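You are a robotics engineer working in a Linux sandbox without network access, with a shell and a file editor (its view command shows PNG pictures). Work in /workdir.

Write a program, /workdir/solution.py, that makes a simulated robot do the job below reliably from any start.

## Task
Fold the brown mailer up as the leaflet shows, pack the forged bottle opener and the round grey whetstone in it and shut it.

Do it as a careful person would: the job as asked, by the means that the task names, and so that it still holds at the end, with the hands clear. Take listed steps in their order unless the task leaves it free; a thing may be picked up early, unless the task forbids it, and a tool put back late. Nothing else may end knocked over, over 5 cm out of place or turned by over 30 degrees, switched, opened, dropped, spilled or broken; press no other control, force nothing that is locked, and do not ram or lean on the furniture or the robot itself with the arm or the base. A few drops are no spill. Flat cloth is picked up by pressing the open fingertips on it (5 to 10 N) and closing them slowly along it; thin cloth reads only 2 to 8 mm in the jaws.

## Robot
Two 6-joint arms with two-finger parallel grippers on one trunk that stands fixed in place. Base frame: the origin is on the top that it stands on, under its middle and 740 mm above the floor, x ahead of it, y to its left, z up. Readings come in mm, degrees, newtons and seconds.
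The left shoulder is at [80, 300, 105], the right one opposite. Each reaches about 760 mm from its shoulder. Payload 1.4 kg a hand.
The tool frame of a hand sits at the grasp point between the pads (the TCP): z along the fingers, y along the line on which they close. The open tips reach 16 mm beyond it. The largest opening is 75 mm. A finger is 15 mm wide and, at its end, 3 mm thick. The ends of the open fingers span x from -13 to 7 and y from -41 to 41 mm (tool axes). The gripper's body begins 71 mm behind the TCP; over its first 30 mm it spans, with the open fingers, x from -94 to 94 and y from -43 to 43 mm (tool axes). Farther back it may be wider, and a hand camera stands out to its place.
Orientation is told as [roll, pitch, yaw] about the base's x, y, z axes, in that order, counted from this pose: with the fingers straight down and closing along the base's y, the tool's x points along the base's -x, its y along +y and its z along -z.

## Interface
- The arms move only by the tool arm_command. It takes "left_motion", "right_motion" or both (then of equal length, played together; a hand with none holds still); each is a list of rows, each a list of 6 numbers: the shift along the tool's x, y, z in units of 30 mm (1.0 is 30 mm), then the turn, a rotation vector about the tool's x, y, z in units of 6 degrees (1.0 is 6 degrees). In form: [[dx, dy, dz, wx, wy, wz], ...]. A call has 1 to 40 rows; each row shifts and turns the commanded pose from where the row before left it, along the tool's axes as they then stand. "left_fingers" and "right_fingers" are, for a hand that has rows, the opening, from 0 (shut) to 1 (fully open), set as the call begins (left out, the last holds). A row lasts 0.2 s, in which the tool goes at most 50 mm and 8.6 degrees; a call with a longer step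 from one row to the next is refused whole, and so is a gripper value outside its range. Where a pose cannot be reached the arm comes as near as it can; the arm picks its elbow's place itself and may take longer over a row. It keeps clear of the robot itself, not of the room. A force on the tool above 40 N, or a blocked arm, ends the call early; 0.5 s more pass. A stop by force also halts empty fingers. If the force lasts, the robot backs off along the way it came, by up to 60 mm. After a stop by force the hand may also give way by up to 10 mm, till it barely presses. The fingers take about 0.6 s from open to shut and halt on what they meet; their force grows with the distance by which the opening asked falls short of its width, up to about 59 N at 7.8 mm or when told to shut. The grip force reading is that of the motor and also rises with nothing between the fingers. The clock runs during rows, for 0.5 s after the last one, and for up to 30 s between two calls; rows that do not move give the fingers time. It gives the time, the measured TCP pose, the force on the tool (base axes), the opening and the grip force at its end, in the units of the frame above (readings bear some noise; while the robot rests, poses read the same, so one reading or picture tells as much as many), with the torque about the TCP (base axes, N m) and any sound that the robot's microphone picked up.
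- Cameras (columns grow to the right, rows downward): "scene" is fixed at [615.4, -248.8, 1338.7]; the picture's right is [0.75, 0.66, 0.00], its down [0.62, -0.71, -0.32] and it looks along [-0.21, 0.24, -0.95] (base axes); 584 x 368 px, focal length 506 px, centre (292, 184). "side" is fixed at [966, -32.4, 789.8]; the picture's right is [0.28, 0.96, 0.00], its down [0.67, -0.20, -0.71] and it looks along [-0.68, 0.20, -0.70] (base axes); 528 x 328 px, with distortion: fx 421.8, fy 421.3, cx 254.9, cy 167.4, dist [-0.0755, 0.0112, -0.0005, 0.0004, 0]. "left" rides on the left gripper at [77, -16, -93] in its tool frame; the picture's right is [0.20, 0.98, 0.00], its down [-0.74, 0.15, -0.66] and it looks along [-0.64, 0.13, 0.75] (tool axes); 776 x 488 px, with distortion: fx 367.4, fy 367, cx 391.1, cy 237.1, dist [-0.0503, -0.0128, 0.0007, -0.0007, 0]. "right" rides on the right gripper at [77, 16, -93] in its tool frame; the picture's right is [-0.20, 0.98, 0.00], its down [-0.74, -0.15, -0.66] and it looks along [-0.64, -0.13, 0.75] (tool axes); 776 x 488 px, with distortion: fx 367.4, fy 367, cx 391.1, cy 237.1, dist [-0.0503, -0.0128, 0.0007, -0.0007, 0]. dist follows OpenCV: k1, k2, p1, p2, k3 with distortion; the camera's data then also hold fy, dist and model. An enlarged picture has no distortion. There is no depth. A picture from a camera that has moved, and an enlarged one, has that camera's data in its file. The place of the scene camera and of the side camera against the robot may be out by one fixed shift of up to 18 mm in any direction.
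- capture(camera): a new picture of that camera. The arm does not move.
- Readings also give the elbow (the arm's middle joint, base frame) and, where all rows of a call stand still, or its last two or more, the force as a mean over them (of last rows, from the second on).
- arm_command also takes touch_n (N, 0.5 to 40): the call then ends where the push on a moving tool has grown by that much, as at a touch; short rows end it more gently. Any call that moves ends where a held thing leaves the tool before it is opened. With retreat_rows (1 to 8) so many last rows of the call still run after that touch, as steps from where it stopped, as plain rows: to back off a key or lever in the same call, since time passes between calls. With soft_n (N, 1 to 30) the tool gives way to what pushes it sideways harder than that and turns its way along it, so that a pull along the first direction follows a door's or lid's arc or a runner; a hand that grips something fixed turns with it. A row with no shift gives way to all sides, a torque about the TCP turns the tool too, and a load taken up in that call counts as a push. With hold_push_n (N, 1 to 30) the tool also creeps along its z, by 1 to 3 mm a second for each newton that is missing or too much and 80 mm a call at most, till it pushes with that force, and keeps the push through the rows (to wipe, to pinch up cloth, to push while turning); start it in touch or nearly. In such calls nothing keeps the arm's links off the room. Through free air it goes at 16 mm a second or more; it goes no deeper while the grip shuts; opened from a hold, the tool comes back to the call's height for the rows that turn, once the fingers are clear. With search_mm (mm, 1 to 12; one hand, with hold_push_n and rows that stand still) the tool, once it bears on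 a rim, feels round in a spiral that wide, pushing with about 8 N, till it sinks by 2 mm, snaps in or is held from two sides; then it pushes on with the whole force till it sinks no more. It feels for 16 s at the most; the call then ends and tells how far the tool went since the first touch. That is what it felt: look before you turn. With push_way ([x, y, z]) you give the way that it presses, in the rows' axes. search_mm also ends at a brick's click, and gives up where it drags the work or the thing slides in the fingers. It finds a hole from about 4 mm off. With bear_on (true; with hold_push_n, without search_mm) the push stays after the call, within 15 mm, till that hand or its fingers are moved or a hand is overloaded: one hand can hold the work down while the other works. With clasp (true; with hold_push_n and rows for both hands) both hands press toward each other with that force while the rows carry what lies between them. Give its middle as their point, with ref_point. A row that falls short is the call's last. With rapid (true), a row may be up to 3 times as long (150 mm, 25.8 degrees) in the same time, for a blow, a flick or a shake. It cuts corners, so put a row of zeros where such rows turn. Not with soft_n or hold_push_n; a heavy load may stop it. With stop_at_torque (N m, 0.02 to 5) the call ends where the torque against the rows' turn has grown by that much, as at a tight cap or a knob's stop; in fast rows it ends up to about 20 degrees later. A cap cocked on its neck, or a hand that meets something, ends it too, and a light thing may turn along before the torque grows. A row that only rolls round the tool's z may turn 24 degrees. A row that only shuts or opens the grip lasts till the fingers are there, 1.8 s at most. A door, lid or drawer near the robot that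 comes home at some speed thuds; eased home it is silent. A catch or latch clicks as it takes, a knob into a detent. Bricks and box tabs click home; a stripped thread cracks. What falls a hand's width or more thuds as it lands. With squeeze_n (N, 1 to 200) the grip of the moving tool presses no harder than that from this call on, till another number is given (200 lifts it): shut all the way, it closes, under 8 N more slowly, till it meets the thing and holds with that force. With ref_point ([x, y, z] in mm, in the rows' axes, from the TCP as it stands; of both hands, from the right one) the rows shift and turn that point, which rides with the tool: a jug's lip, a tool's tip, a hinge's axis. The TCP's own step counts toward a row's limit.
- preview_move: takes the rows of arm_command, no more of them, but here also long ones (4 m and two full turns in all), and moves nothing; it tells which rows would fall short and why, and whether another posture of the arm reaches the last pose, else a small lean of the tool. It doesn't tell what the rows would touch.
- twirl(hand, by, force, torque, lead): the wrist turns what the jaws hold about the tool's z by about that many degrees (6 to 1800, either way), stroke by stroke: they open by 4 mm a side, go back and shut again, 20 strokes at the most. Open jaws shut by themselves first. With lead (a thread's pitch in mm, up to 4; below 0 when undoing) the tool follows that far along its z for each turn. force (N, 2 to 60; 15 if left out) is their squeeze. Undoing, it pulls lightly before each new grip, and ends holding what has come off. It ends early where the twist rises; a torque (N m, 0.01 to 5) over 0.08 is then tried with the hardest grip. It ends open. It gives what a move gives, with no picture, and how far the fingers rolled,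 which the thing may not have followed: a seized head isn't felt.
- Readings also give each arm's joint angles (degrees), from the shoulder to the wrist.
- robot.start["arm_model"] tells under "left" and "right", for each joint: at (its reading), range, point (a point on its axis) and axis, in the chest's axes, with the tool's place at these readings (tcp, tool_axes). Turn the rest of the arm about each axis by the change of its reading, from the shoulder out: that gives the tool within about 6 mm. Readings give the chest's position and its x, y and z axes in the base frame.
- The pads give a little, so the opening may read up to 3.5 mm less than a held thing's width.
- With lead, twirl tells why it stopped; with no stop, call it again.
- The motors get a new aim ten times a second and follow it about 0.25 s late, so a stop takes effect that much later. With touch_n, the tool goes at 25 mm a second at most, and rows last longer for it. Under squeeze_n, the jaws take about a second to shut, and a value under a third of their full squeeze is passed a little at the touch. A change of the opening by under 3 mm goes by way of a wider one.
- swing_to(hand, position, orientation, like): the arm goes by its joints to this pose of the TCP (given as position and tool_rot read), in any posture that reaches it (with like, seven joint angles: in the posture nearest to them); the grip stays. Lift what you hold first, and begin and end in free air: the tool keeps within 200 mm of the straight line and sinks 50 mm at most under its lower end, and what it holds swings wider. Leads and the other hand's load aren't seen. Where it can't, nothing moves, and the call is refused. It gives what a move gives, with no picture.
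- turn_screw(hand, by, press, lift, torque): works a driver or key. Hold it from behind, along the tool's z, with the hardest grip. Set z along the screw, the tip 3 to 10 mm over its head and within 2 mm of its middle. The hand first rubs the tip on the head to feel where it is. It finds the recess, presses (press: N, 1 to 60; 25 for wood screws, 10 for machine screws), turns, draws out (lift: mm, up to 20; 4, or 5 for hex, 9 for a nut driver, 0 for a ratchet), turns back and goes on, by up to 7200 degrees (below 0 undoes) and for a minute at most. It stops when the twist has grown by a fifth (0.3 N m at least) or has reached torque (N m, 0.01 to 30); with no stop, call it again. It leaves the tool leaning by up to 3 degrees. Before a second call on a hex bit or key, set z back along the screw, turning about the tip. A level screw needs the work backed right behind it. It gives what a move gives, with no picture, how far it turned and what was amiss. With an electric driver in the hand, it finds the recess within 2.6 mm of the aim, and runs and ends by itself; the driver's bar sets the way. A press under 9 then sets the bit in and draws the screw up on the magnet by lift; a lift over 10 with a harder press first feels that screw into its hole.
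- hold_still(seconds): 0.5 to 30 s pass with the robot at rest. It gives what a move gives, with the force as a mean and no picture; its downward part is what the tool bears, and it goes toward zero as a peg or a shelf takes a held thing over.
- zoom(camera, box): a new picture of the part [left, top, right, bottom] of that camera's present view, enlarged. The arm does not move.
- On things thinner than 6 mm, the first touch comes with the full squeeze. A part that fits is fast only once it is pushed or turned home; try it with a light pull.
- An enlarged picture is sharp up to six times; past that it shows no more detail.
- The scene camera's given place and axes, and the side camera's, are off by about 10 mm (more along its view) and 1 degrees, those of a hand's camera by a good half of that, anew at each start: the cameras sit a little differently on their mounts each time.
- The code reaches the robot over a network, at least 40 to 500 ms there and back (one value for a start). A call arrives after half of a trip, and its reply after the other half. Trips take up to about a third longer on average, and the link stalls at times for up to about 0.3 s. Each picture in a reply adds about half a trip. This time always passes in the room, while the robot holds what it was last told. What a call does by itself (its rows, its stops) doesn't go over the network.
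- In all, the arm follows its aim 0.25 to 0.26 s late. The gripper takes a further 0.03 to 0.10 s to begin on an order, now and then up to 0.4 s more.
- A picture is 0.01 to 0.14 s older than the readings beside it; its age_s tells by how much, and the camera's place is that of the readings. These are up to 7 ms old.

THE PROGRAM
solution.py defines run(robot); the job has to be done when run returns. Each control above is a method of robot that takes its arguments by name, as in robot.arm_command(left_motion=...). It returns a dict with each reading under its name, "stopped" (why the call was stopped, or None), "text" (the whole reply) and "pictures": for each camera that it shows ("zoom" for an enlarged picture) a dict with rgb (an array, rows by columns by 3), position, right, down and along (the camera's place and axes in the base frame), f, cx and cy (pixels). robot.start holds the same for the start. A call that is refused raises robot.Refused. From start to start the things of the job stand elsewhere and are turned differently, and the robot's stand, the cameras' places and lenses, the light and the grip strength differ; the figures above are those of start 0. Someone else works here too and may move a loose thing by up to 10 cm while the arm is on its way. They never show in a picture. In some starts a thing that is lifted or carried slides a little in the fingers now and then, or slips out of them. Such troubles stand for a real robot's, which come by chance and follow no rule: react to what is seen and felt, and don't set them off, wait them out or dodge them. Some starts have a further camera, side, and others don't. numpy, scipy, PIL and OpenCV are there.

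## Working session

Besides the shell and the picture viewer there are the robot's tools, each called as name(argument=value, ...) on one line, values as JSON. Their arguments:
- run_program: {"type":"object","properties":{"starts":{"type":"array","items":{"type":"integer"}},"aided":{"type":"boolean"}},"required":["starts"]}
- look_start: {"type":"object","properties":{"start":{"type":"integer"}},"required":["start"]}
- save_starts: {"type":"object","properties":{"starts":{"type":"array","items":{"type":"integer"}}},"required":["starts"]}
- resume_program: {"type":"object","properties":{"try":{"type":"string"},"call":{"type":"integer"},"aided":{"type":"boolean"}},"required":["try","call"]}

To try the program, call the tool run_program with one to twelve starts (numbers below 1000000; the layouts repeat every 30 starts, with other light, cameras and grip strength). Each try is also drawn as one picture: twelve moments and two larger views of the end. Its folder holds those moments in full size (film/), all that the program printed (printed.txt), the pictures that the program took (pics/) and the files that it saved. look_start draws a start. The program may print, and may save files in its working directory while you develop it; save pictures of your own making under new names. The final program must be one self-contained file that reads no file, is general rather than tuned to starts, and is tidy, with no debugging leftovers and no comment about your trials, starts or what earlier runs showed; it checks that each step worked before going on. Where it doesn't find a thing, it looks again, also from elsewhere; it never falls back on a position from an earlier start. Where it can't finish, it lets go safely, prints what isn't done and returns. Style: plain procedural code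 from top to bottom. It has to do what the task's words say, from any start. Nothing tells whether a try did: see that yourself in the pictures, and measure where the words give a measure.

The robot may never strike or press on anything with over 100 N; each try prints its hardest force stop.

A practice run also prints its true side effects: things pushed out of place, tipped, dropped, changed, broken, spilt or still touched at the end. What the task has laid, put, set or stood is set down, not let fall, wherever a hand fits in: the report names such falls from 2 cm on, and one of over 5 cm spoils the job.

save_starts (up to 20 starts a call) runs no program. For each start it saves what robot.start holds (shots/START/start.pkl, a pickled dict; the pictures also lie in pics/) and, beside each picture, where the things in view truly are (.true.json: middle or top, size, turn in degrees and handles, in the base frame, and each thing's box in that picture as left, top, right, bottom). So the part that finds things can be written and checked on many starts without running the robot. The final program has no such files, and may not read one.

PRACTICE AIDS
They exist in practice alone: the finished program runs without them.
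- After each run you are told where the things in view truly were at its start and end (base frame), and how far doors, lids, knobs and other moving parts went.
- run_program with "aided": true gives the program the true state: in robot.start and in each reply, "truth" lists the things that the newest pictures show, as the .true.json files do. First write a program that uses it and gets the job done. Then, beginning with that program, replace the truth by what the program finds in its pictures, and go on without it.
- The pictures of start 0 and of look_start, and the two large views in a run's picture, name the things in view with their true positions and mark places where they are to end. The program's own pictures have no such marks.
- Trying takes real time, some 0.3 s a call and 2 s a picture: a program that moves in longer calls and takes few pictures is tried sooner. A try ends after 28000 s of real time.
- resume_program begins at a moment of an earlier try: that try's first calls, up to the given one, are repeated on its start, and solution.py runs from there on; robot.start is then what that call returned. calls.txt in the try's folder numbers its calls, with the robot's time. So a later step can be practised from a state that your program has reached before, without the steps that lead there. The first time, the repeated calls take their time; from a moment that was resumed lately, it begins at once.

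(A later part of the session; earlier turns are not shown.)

View /workdir/tmp/m0.png

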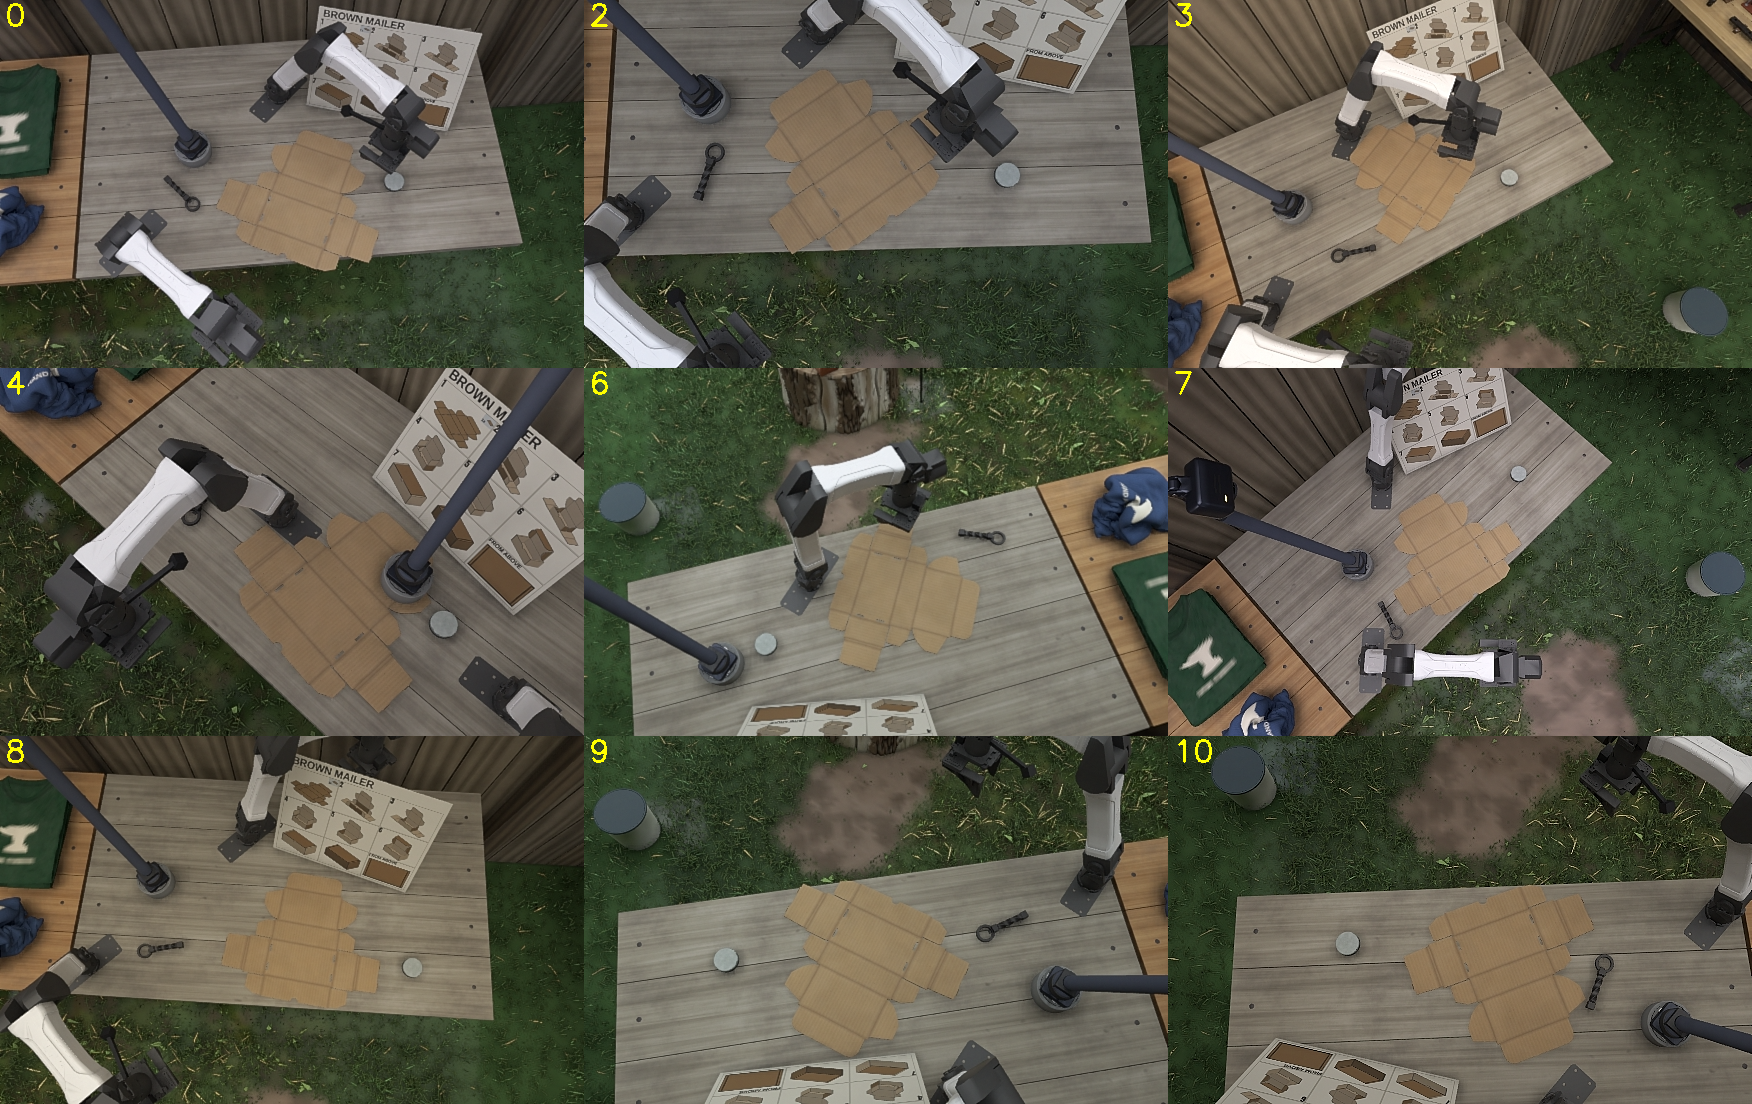

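View /workdir/tmp/m1.png

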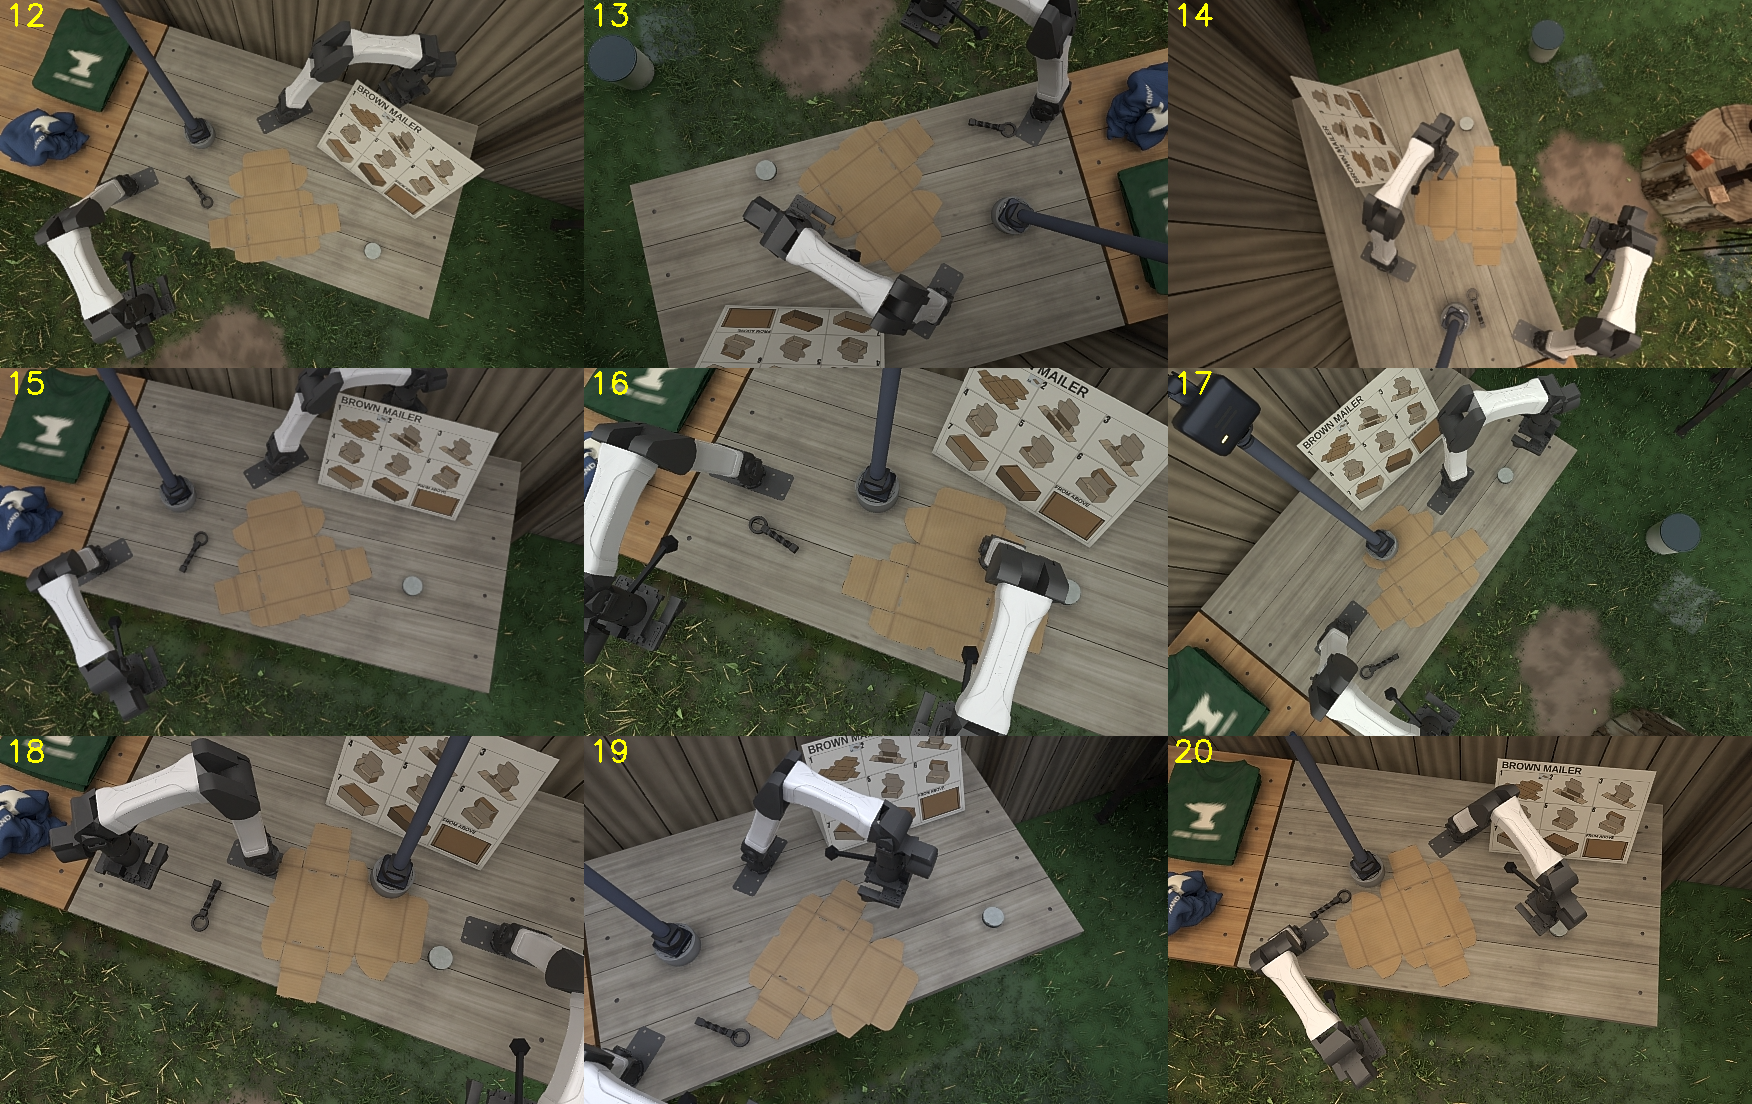

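View /workdir/tmp/m2.png

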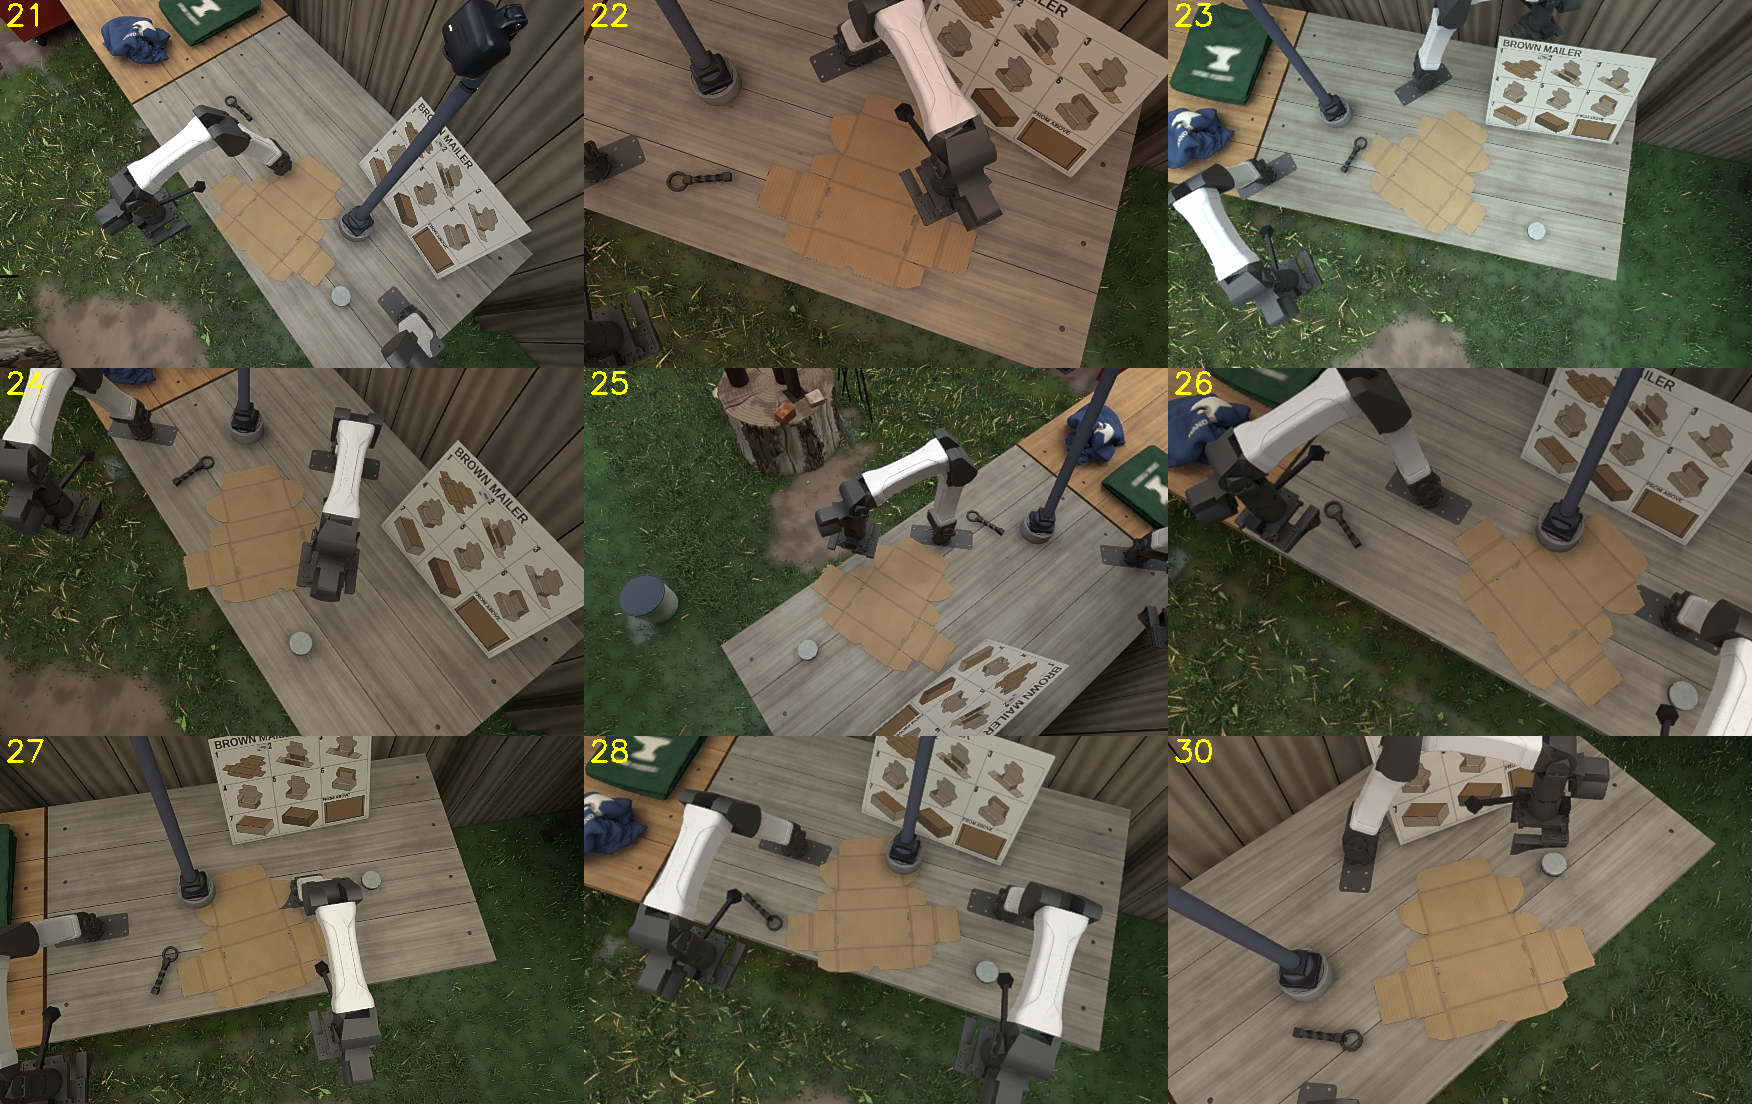

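View /workdir/tmp/m3.png

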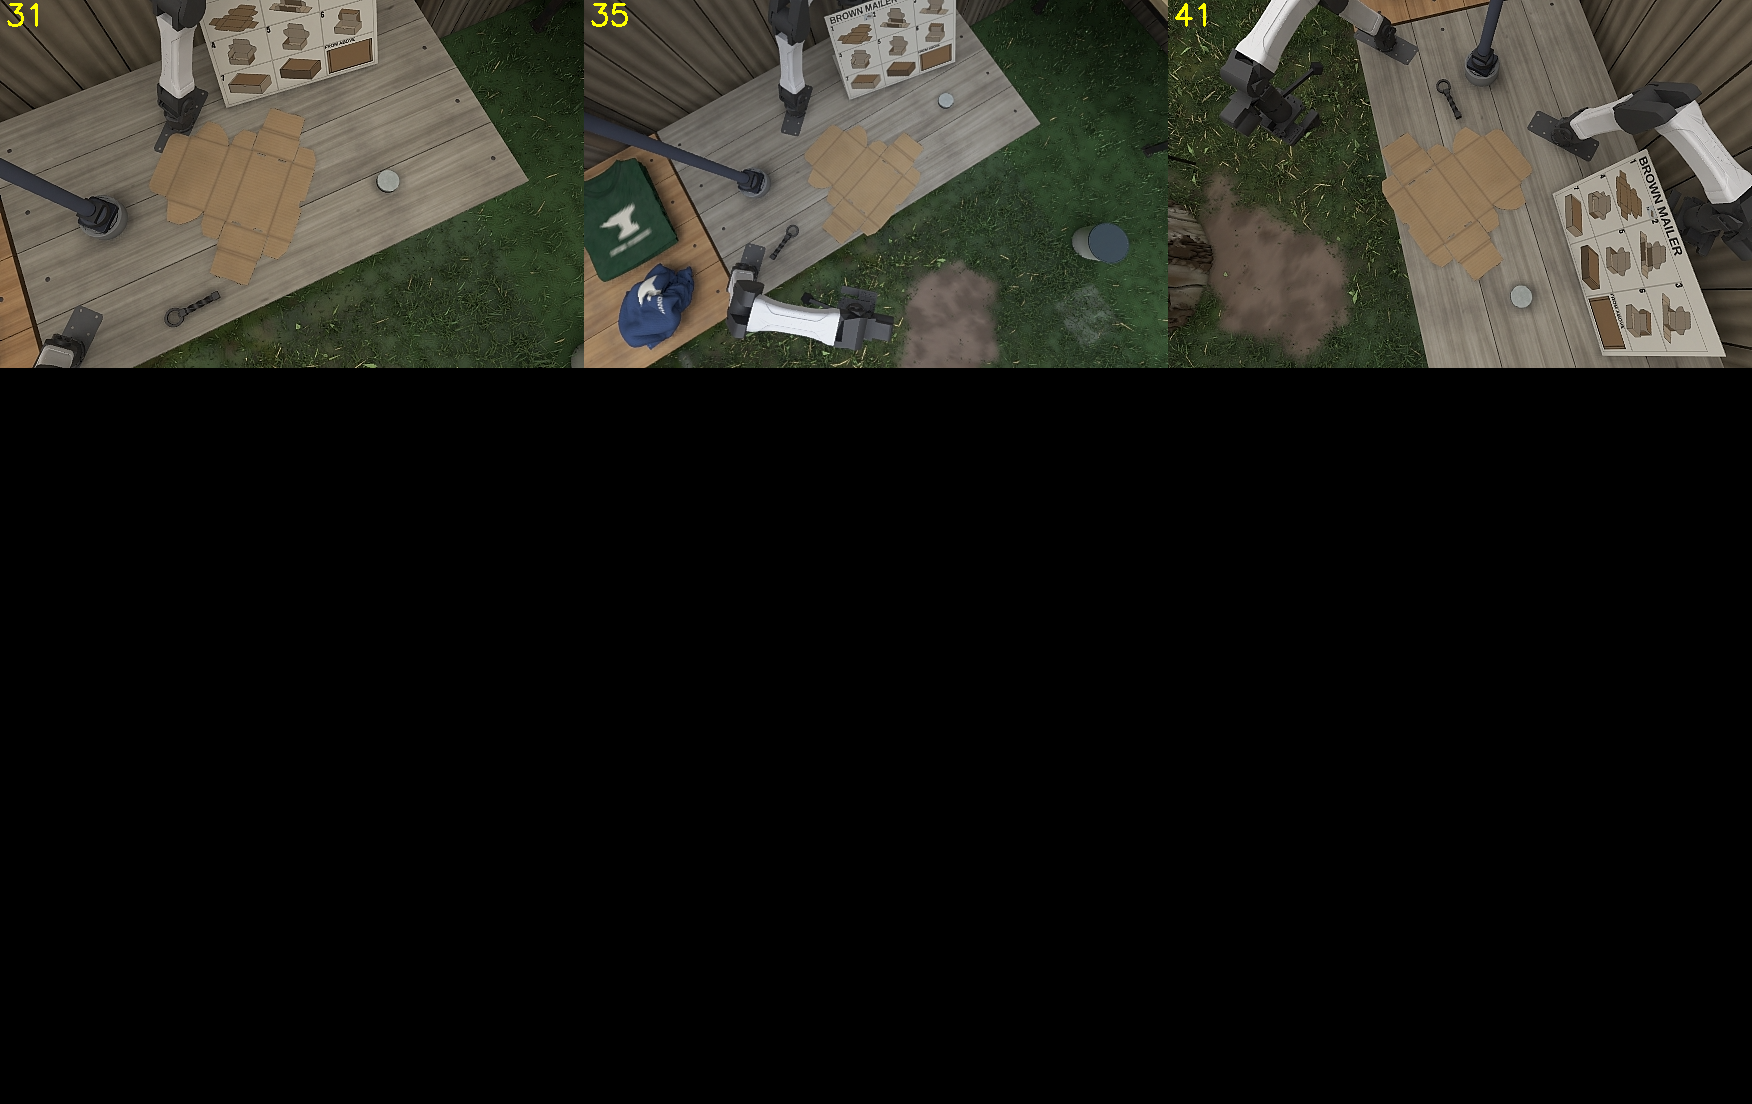

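```bash
cd /workdir; cat > solution.py <<'E'
import numpy as np, cv2, json
def run(robot):
    print(json.dumps(robot.start.get('truth'),default=str))
    def z(cam,box,name):
        r=robot.zoom(camera=cam,box=box)
        p=r['pictures']['zoom']
        print(name,p['rgb'].shape,{k:v for k,v in p.items() if k!='rgb'}, r['text'])
        return r
    z('scene',[305,25,500,155],'leaf')
    z('scene',[315,40,400,100],'leaf1')
    z('scene',[370,45,490,105],'leaf2')
    z('scene',[310,70,410,135],'leaf3')
    z('scene',[380,85,480,150],'leaf4')
    r=z('scene',[185,100,345,245],'blank')
    print(r.keys())
    print(json.dumps(r.get('truth'),default=str))
    r=robot.capture(camera='side')
    print(r.keys())
    print([a for a in dir(robot) if not a.startswith('_')])
E
```

```text
(no output)
```

run_program(starts=[23], aided=true)

```text
start 23: the program ran to its end; ended at 1 s after 7 calls; force stops 0; side effects: none; picture: runs/003_start23/film.png
truly, at the start (base frame, mm): brown mailer middle [358.0, 116.0, 2.0], turned 22.0 degrees; forged bottle opener middle [153.0, -24.0, 9.0], turned 120.0 degrees; brown mailer inside top [357.0, 120.0, 3.0], turned 22.0 degrees; round grey whetstone middle [680.0, 334.0, 9.0], turned 178.0 degrees; leaflet middle [369.0, 616.0, 133.0], turned 48.0 degrees; brown mailer left front ear middle [278.0, -2.0, 2.0], turned to -0.0 degrees (shut 90.0, open 0.0); brown mailer tuck flap middle [270.0, 339.0, 2.0], turned to -0.0 degrees (shut 90.0, open 0.0); brown mailer front wall middle [388.0, 40.0, 2.0], turned to -0.0 degrees (shut 90.0, open 0.0); brown mailer right front ear middle [498.0, 85.0, 2.0], turned to -0.0 degrees (shut 90.0, open 0.0); brown mailer left outer wall middle [239.0, 69.0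, 2.0], turned to -0.0 degrees (shut 90.0, open 0.0); brown mailer left wall top middle [209.0, 57.0, 2.0], turned to 0.0 degrees (shut 90.0, open 0.0); brown mailer lid middle [299.0, 267.0, 2.0], turned to -0.0 degrees (shut 90.0, open 0.0); brown mailer left inner wall middle [179.0, 45.0, 2.0], turned to 0.0 degrees (shut 90.0, open 0.0); brown mailer left lid wing middle [198.0, 228.0, 2.0], turned to 0.0 degrees (shut 90.0, open 0.0); brown mailer right lid wing middle [400.0, 308.0, 2.0], turned to 0.0 degrees (shut 90.0, open 0.0)
truly, at the end (base frame, mm): brown mailer middle [358.0, 116.0, 2.0], turned 22.0 degrees; forged bottle opener middle [153.0, -24.0, 9.0], turned 120.0 degrees; brown mailer inside top [357.0, 120.0, 3.0], turned 22.0 degrees; round grey whetstone middle [680.0, 334.0, 9.0], turned 178.0 degrees; leaflet middle [369.0, 616.0, 133.0], turned 48.0 degrees; brown mailer left front ear middle [278.0, -2.0, 2.0], turned to -0.0 degrees (shut 90.0, open 0.0); brown mailer tuck flap middle [270.0, 339.0, 2.0], turned to -0.0 degrees (shut 90.0, open 0.0); brown mailer front wall middle [388.0, 40.0, 2.0], turned to -0.0 degrees (shut 90.0, open 0.0); brown mailer right front ear middle [498.0, 85.0, 2.0], turned to -0.0 degrees (shut 90.0, open 0.0); brown mailer left outer wall middle [239.0, 69.0, 2.0], turned to -0.0 degrees (shut 90.0, open 0.0); brown mailer left wall top middle [209.0, 57.0, 2.0], turned to 0.0 degrees (shut 90.0, open 0.0); brown mailer lid middle [299.0, 267.0, 2.0], turned to -0.0 degrees (shut 90.0, open 0.0); brown mailer left inner wall middle [179.0, 45.0, 2.0], turned to 0.0 degrees (shut 90.0, open 0.0); brown mailer left lid wing middle [198.0, 228.0, 2.0], turned to 0.0 degrees (shut 90.0, open 0.0); brown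 mailer right lid wing middle [400.0, 308.0, 2.0], turned to 0.0 degrees (shut 90.0, open 0.0)
truly, parts that move: brown mailer left front ear turns from 90 (shut) to 0 (open) degrees: -0 at the start, -0 to -0 on the way, -0 at the end; brown mailer tuck flap turns from 90 (shut) to 0 (open) degrees: -0 at the start, -0 to -0 on the way, -0 at the end; brown mailer front wall turns from 90 (shut) to 0 (open) degrees: -0 at the start, -0 to -0 on the way, -0 at the end; brown mailer right front ear turns from 90 (shut) to 0 (open) degrees: -0 at the start, -0 to -0 on the way, -0 at the end; brown mailer left outer wall turns from 90 (shut) to 0 (open) degrees: -0 at the start, -0 to -0 on the way, -0 at the end; brown mailer left wall top turns from 90 (shut) to 0 (open) degrees: 0 at the start, 0 to 0 on the way, 0 at the end; brown mailer lid turns from 90 (shut) to 0 (open) degrees: -0 at the start, -0 to -0 on the way, -0 at the end; brown mailer left inner wall turns from 90 (shut) to 0 (open) degrees: 0 at the start, 0 to 0 on the way, 0 at the end
0]}, {"name": "brown mailer inside", "top": [357.0, 120.0, 3.0], "size": [152.0, 78.0], "yaw": 22.0}, {"name": "round grey whetstone", "centre": [680.0, 334.0, 9.0], "size": [55.0, 55.0, 17.0], "yaw": 178.0, "tilt": 0, "foot_top_z": [0.0, 17.0]}, {"name": "leaflet", "centre": [369.0, 616.0, 133.0], "size": [420.0, 193.0, 265.0], "yaw": 48.0, "tilt": 0, "foot_top_z": [0.0, 265.0]}, {"name": "brown mailer left front ear", "centre": [278.0, -2.0, 2.0], "handles": [[260.0, -5.0, 2.0]], "moves": "turns", "axis": [-0.37, 0.93, 0.0], "pivot": [300.0, 5.0, 2.0], "now": -0.0, "shut_open": [90.0, 0.0]}, {"name": "brown mailer tuck flap", "centre": [270.0, 339.0, 2.0], "handles": [[264.0, 356.0, 2.0]], "moves": "turns", "axis":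 [0.93, 0.37, 0.0], "pivot": [280.0, 315.0, 2.0], "now": -0.0, "shut_open": [90.0, 0.0]}, {"name": "brown mailer front wall", "centre": [388.0, 40.0, 2.0], "moves": "turns", "axis": [-0.93, -0.37, 0.0], "pivot": [378.0, 67.0, 2.0], "now": -0.0, "shut_open": [90.0, 0.0]}, {"name": "brown mailer right front ear", "centre": [498.0, 85.0, 2.0], "handles": [[512.0, 95.0, 2.0]], "moves": "turns", "axis": [0.37, -0.93, 0.0], "pivot": [477.0, 74.0, 2.0], "now": -0.0, "shut_open": [90.0, 0.0]}, {"name": "brown mailer left outer wall", "centre": [239.0, 69.0, 2.0], "moves": "turns", "axis": [-0.37, 0.93, 0.0], "pivot": [267.0, 80.0, 2.0], "now": -0.0, "shut_open": [90.0, 0.0]}, {"name": "brown mailer left wall top", "centre": [209.0, 57.0, 2.0], "moves": "turns", "axis": [-0.37, 0.93, 0.0], "pivot": [212.0, 59.0, 2.0], "now": 0.0, "shut_open": [90.0, 0.0]}, {"name": "brown mailer lid", "centre": [299.0, 267.0, 2.0], "moves": "turns", "axis": [0.93, 0.37, 0.0], "pivot": [317.0, 220.0, 2.0], "now": -0.0, "shut_open": [90.0, 0.0]}, {"name": "brown mailer left inner wall", "centre": [179.0, 45.0, 2.0], "handles": [[159.0, 38.0, 2.0]], "moves": "turns", "axis": [-0.37, 0.93, 0.0], "pivot": [206.0, 56.0, 2.0], "now": 0.0, "shut_open": [90.0, 0.0]}, {"name": "brown mailer left lid wing", "centre": [198.0, 228.0, 2.0], "handles": [[175.0, 230.0, 2.0]], "moves": "turns", "axis": [-0.37, 0.93, 0.0], "pivot": [218.0, 234.0, 2.0], "now": 0.0, "shut_open": [90.0, 0.0]}, {"name": "brown mailer right lid wing", "centre": [400.0, 308.0, 2.0], "handles": [[415.0, 325.0, 2.0]], "moves": "turns", "axis": [0.37, -0.93, 0.0], "pivot": [380.0, 298.0, 2.0], "now": 0.0, "shut_open": [90.0, 0.0]}]
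dict_keys(['stopped', 'text', 'taken', 'truth', 'pictures'])
['Refused', 'start']
```

```bash
cd /workdir; ls -R runs/003_start23; cat runs/003_start23/calls.txt; tail -n +2 runs/003_start23/printed.txt | cut -c1-500
```

```text
runs/003_start23:
calls.txt
film
film.png
pics
printed.txt
solution.py

runs/003_start23/film:
00_0s.png
01_0s.png
02_0s.png
03_0s.png
04_0s.png
05_0s.png
06_1s.png
07_1s.png
08_1s.png
09_1s.png
10_1s.png
11_1s.png

runs/003_start23/pics:
000_left.json
000_left.png
000_right.json
000_right.png
000_scene.json
000_scene.png
000_side.json
000_side.png
001_zoom.json
001_zoom.png
002_zoom.json
002_zoom.png
003_zoom.json
003_zoom.png
004_zoom.json
004_zoom.png
005_zoom.json
005_zoom.png
006_zoom.json
006_zoom.png
007_side.json
007_side.png
1 0.1 s zoom
2 0.3 s zoom
3 0.5 s zoom
4 0.7 s zoom
5 0.9 s zoom
6 1.1 s zoom
7 1.3 s capture
leaf (368, 584, 3) {'position': array([ 625. ,   79.3, 1106.1]), 'right': array([0.5516, 0.8341, 0.    ]), 'down': array([ 0.8116, -0.5367, -0.2309]), 'along': array([-0.1926,  0.1273, -0.973 ]), 'f': 994.5, 'cx': -20.8, 'cy': 450.1, 'age_s': 0.052} 2.83 times; it has an f, cx and cy of its own
leaf1 (368, 584, 3) {'position': array([ 625. ,   79.3, 1106.1]), 'right': array([0.5516, 0.8341, 0.    ]), 'down': array([ 0.8116, -0.5367, -0.2309]), 'along': array([-0.1926,  0.1273, -0.973 ]), 'f': 2154.7, 'cx': -109.7, 'cy': 883.2, 'age_s': 0.071} 6.13 times; it has an f, cx and cy of its own
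leaf2 (368, 584, 3) {'position': array([ 625. ,   79.3, 1106.1]), 'right': array([0.5516, 0.8341, 0.    ]), 'down': array([ 0.8116, -0.5367, -0.2309]), 'along': array([-0.1926,  0.1273, -0.973 ]), 'f': 1709.7, 'cx': -379.6, 'cy': 714.5, 'age_s': 0.061} 4.87 times; it has an f, cx and cy of its own
leaf3 (368, 584, 3) {'position': array([ 625. ,   79.3, 1106.1]), 'right': array([0.5516, 0.8341, 0.    ]), 'down': array([ 0.8116, -0.5367, -0.2309]), 'along': array([-0.1926,  0.1273, -0.973 ]), 'f': 1989.0, 'cx': -93.0, 'cy': 645.4, 'age_s': 0.08} 5.66 times; it has an f, cx and cy of its own
leaf4 (368, 584, 3) {'position': array([ 625. ,   79.3, 1106.1]), 'right': array([0.5516, 0.8341, 0.    ]), 'down': array([ 0.8116, -0.5367, -0.2309]), 'along': array([-0.1926,  0.1273, -0.973 ]), 'f': 1989.0, 'cx': -489.3, 'cy': 560.5, 'age_s': 0.08} 5.66 times; it has an f, cx and cy of its own
blank (368, 584, 3) {'position': array([ 625. ,   79.3, 1106.1]), 'right': array([0.5516, 0.8341, 0.    ]), 'down': array([ 0.8116, -0.5367, -0.2309]), 'along': array([-0.1926,  0.1273, -0.973 ]), 'f': 891.6, 'cx': 360.5, 'cy': 213.2, 'age_s': 0.079} 2.54 times; it has an f, cx and cy of its own
dict_keys(['stopped', 'text', '2.54 times; it has an f, cx and cy of its own', 'truth', 'pictures'])
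[{"name": "brown mailer", "centre": [358.0, 116.0, 2.0], "size": [196.0, 105.0, 3.0], "yaw": 22.0, "tilt": 0, "foot_top_z": [0.0, 3.0]}, {"name": "forged bottle opener", "centre": [153.0, -24.0, 9.0], "size": [133.0, 42.0, 17.0], "yaw": 120.0, "tilt": 0, "foot_top_z": [0.0, 17.0]}, {"name": "brown mailer inside", "top": [357.0, 120.0, 3.0], "size": [152.0, 78.0], "yaw": 22.0}, {"name": "round grey whetstone", "centre": [680.0, 334.0, 9.0], "size": [55.0, 55.0, 17.0], "yaw": 178.0, "tilt": 0, "fo
dict_keys(['stopped', 'text', 'taken', 'truth', 'pictures'])
['Refused', 'start']
```

```bash
cd /workdir; python3 -c "
import cv2,numpy as np
a=[cv2.resize(cv2.imread(f'runs/003_start23/pics/00{i}_zoom.png'),None,fx=1.5,fy=1.5,interpolation=cv2.INTER_CUBIC) for i in range(1,7)]
cv2.imwrite('tmp/z.png',np.vstack([np.hstack(a[0:2]),np.hstack(a[2:4]),np.hstack(a[4:6])]))"
```

```text
(no output)
```

View /workdir/tmp/z.png

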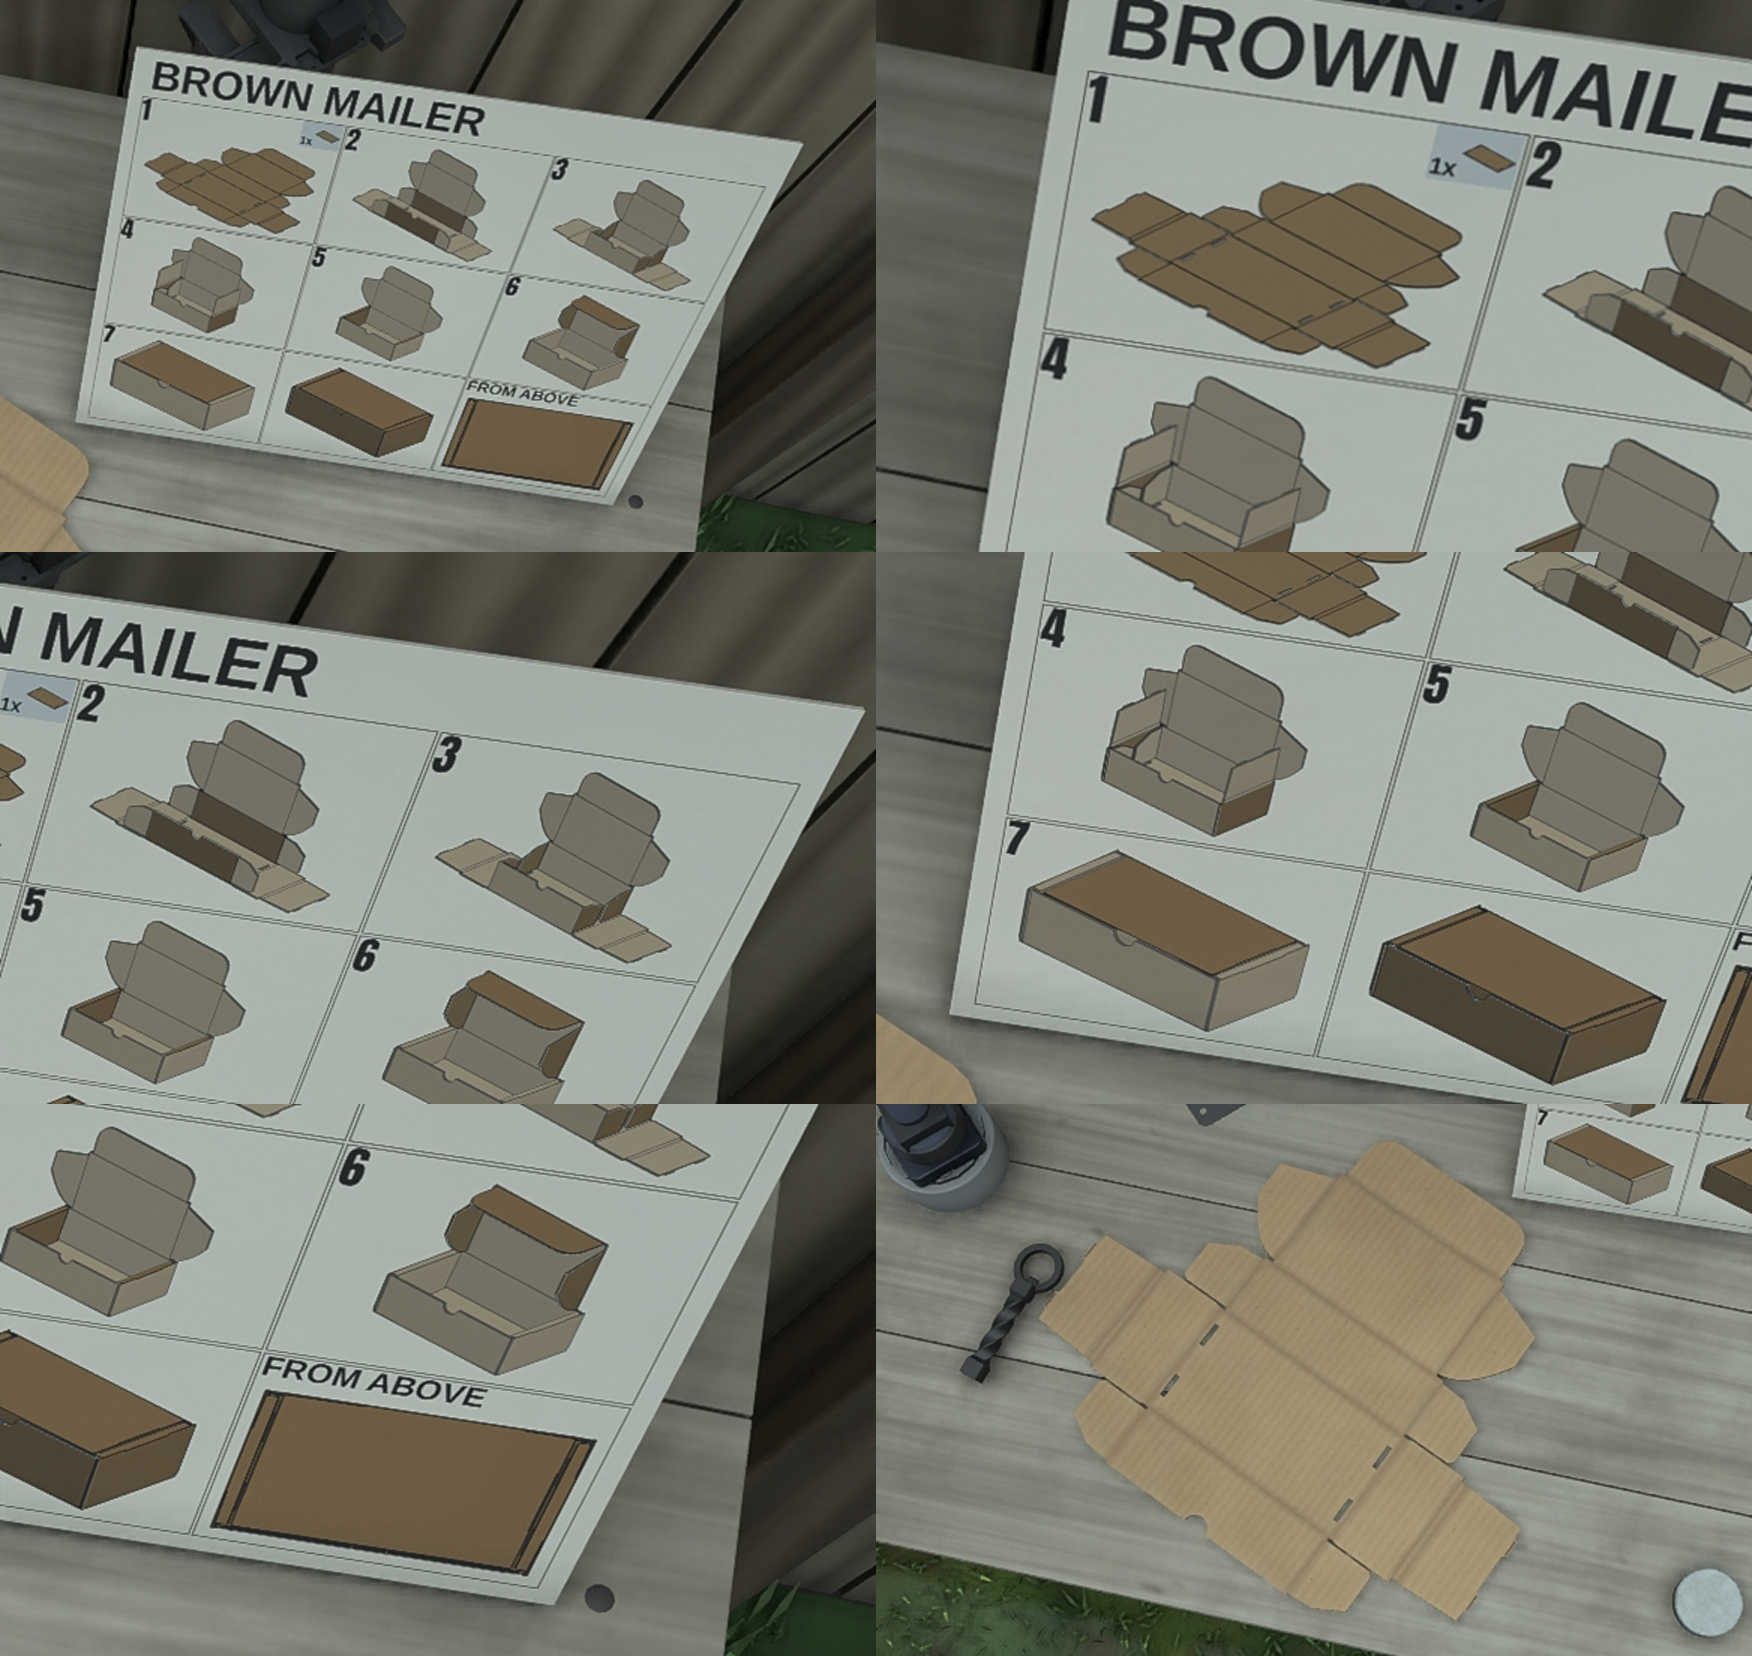

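View /workdir/runs/003_start23/film.png

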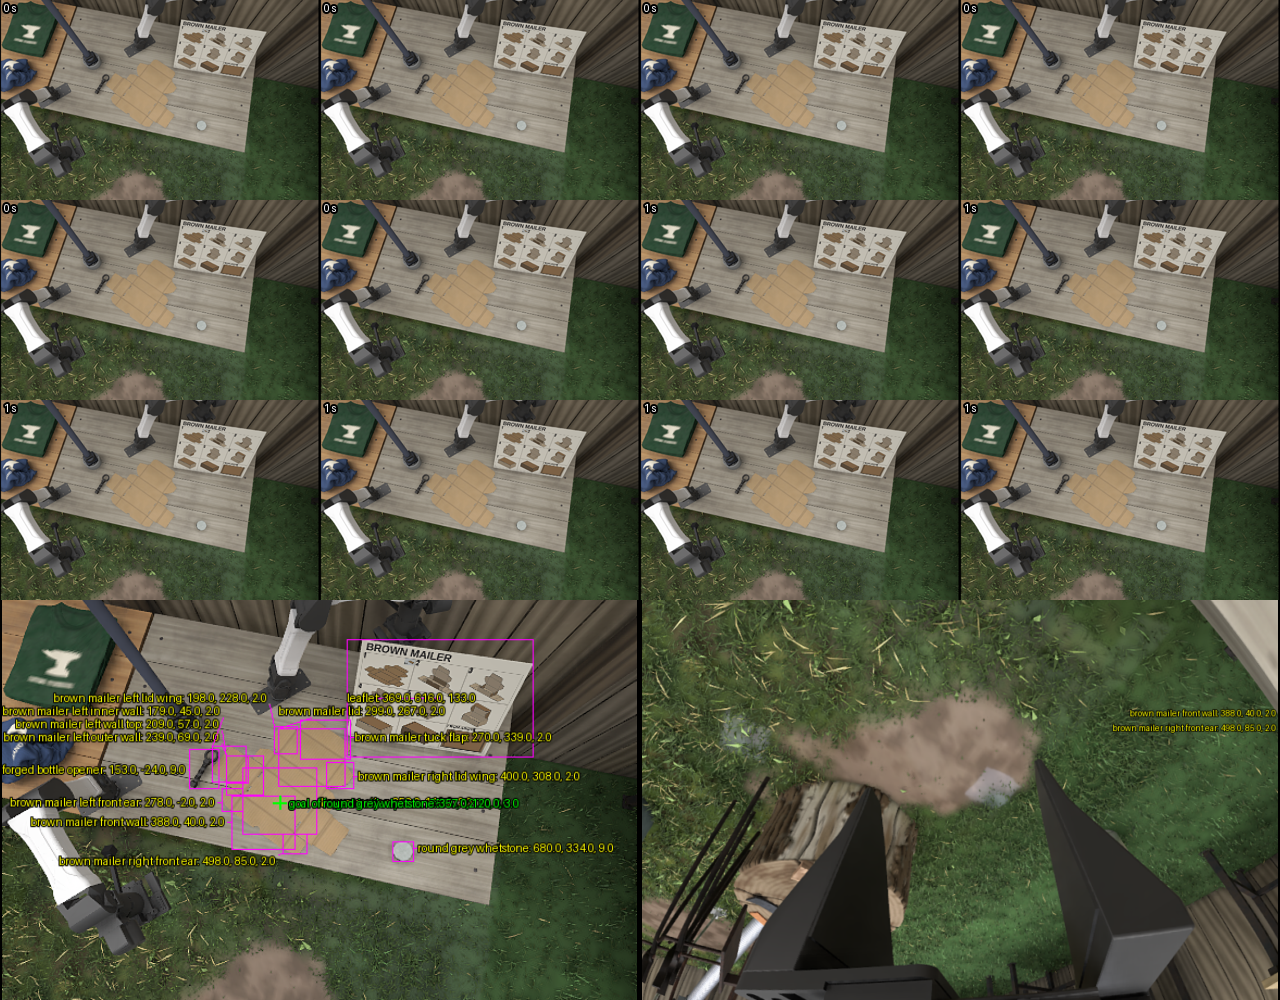

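```bash
cd /workdir; cat > tmp/top.py <<'E'
import pickle,glob,cv2,numpy as np,json,os
def proj(p,P):
    d=P-p['position']
    z=d@p['along']; x=d@p['right']/z; y=d@p['down']/z
    if 'dist' in p:
        k1,k2,p1,p2,k3=p['dist']; r2=x*x+y*y; k=1+k1*r2+k2*r2*r2
        x,y=x*k+2*p1*x*y+p2*(r2+2*x*x), y*k+p1*(r2+2*y*y)+2*p2*x*y
    return np.stack([p['cx']+p['f']*x,p['cy']+p.get('fy',p['f'])*y],-1)
ids=[i for i in sorted(int(x) for x in os.listdir('shots')) if i!=30]
ims=[]
s_=4
X,Y=np.meshgrid(np.arange(900,-300,-s_),np.arange(850,-850,-s_),indexing='ij')
for i in ids:
    s=pickle.load(open(f'shots/{i}/start.pkl','rb'))
    p=s['pictures']['scene']
    uv=proj(p,np.stack([X,Y,0*X],-1).astype(float)).astype(np.float32)
    im=cv2.remap(p['rgb'][:,:,::-1],uv[...,0],uv[...,1],cv2.INTER_LINEAR)
    cv2.putText(im,str(i),(5,25),0,1,(0,255,255),2)
    for y in (300,-300):
        c=(int((850-y)/s_),int((900-60)/s_))
        cv2.circle(im,c,3,(0,0,255),-1); cv2.circle(im,c,int(600/s_),(0,0,255),1)
    ims.append(im)
while len(ims)%16: ims.append(ims[0]*0)
for k in range(len(ims)//16):
    a=ims[16*k:16*k+16]
    cv2.imwrite(f'tmp/t{k}.png',np.vstack([np.hstack(a[4*r:4*r+4]) for r in range(4)]))
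E
python3 tmp/top.py
```

```text
(no output)
```

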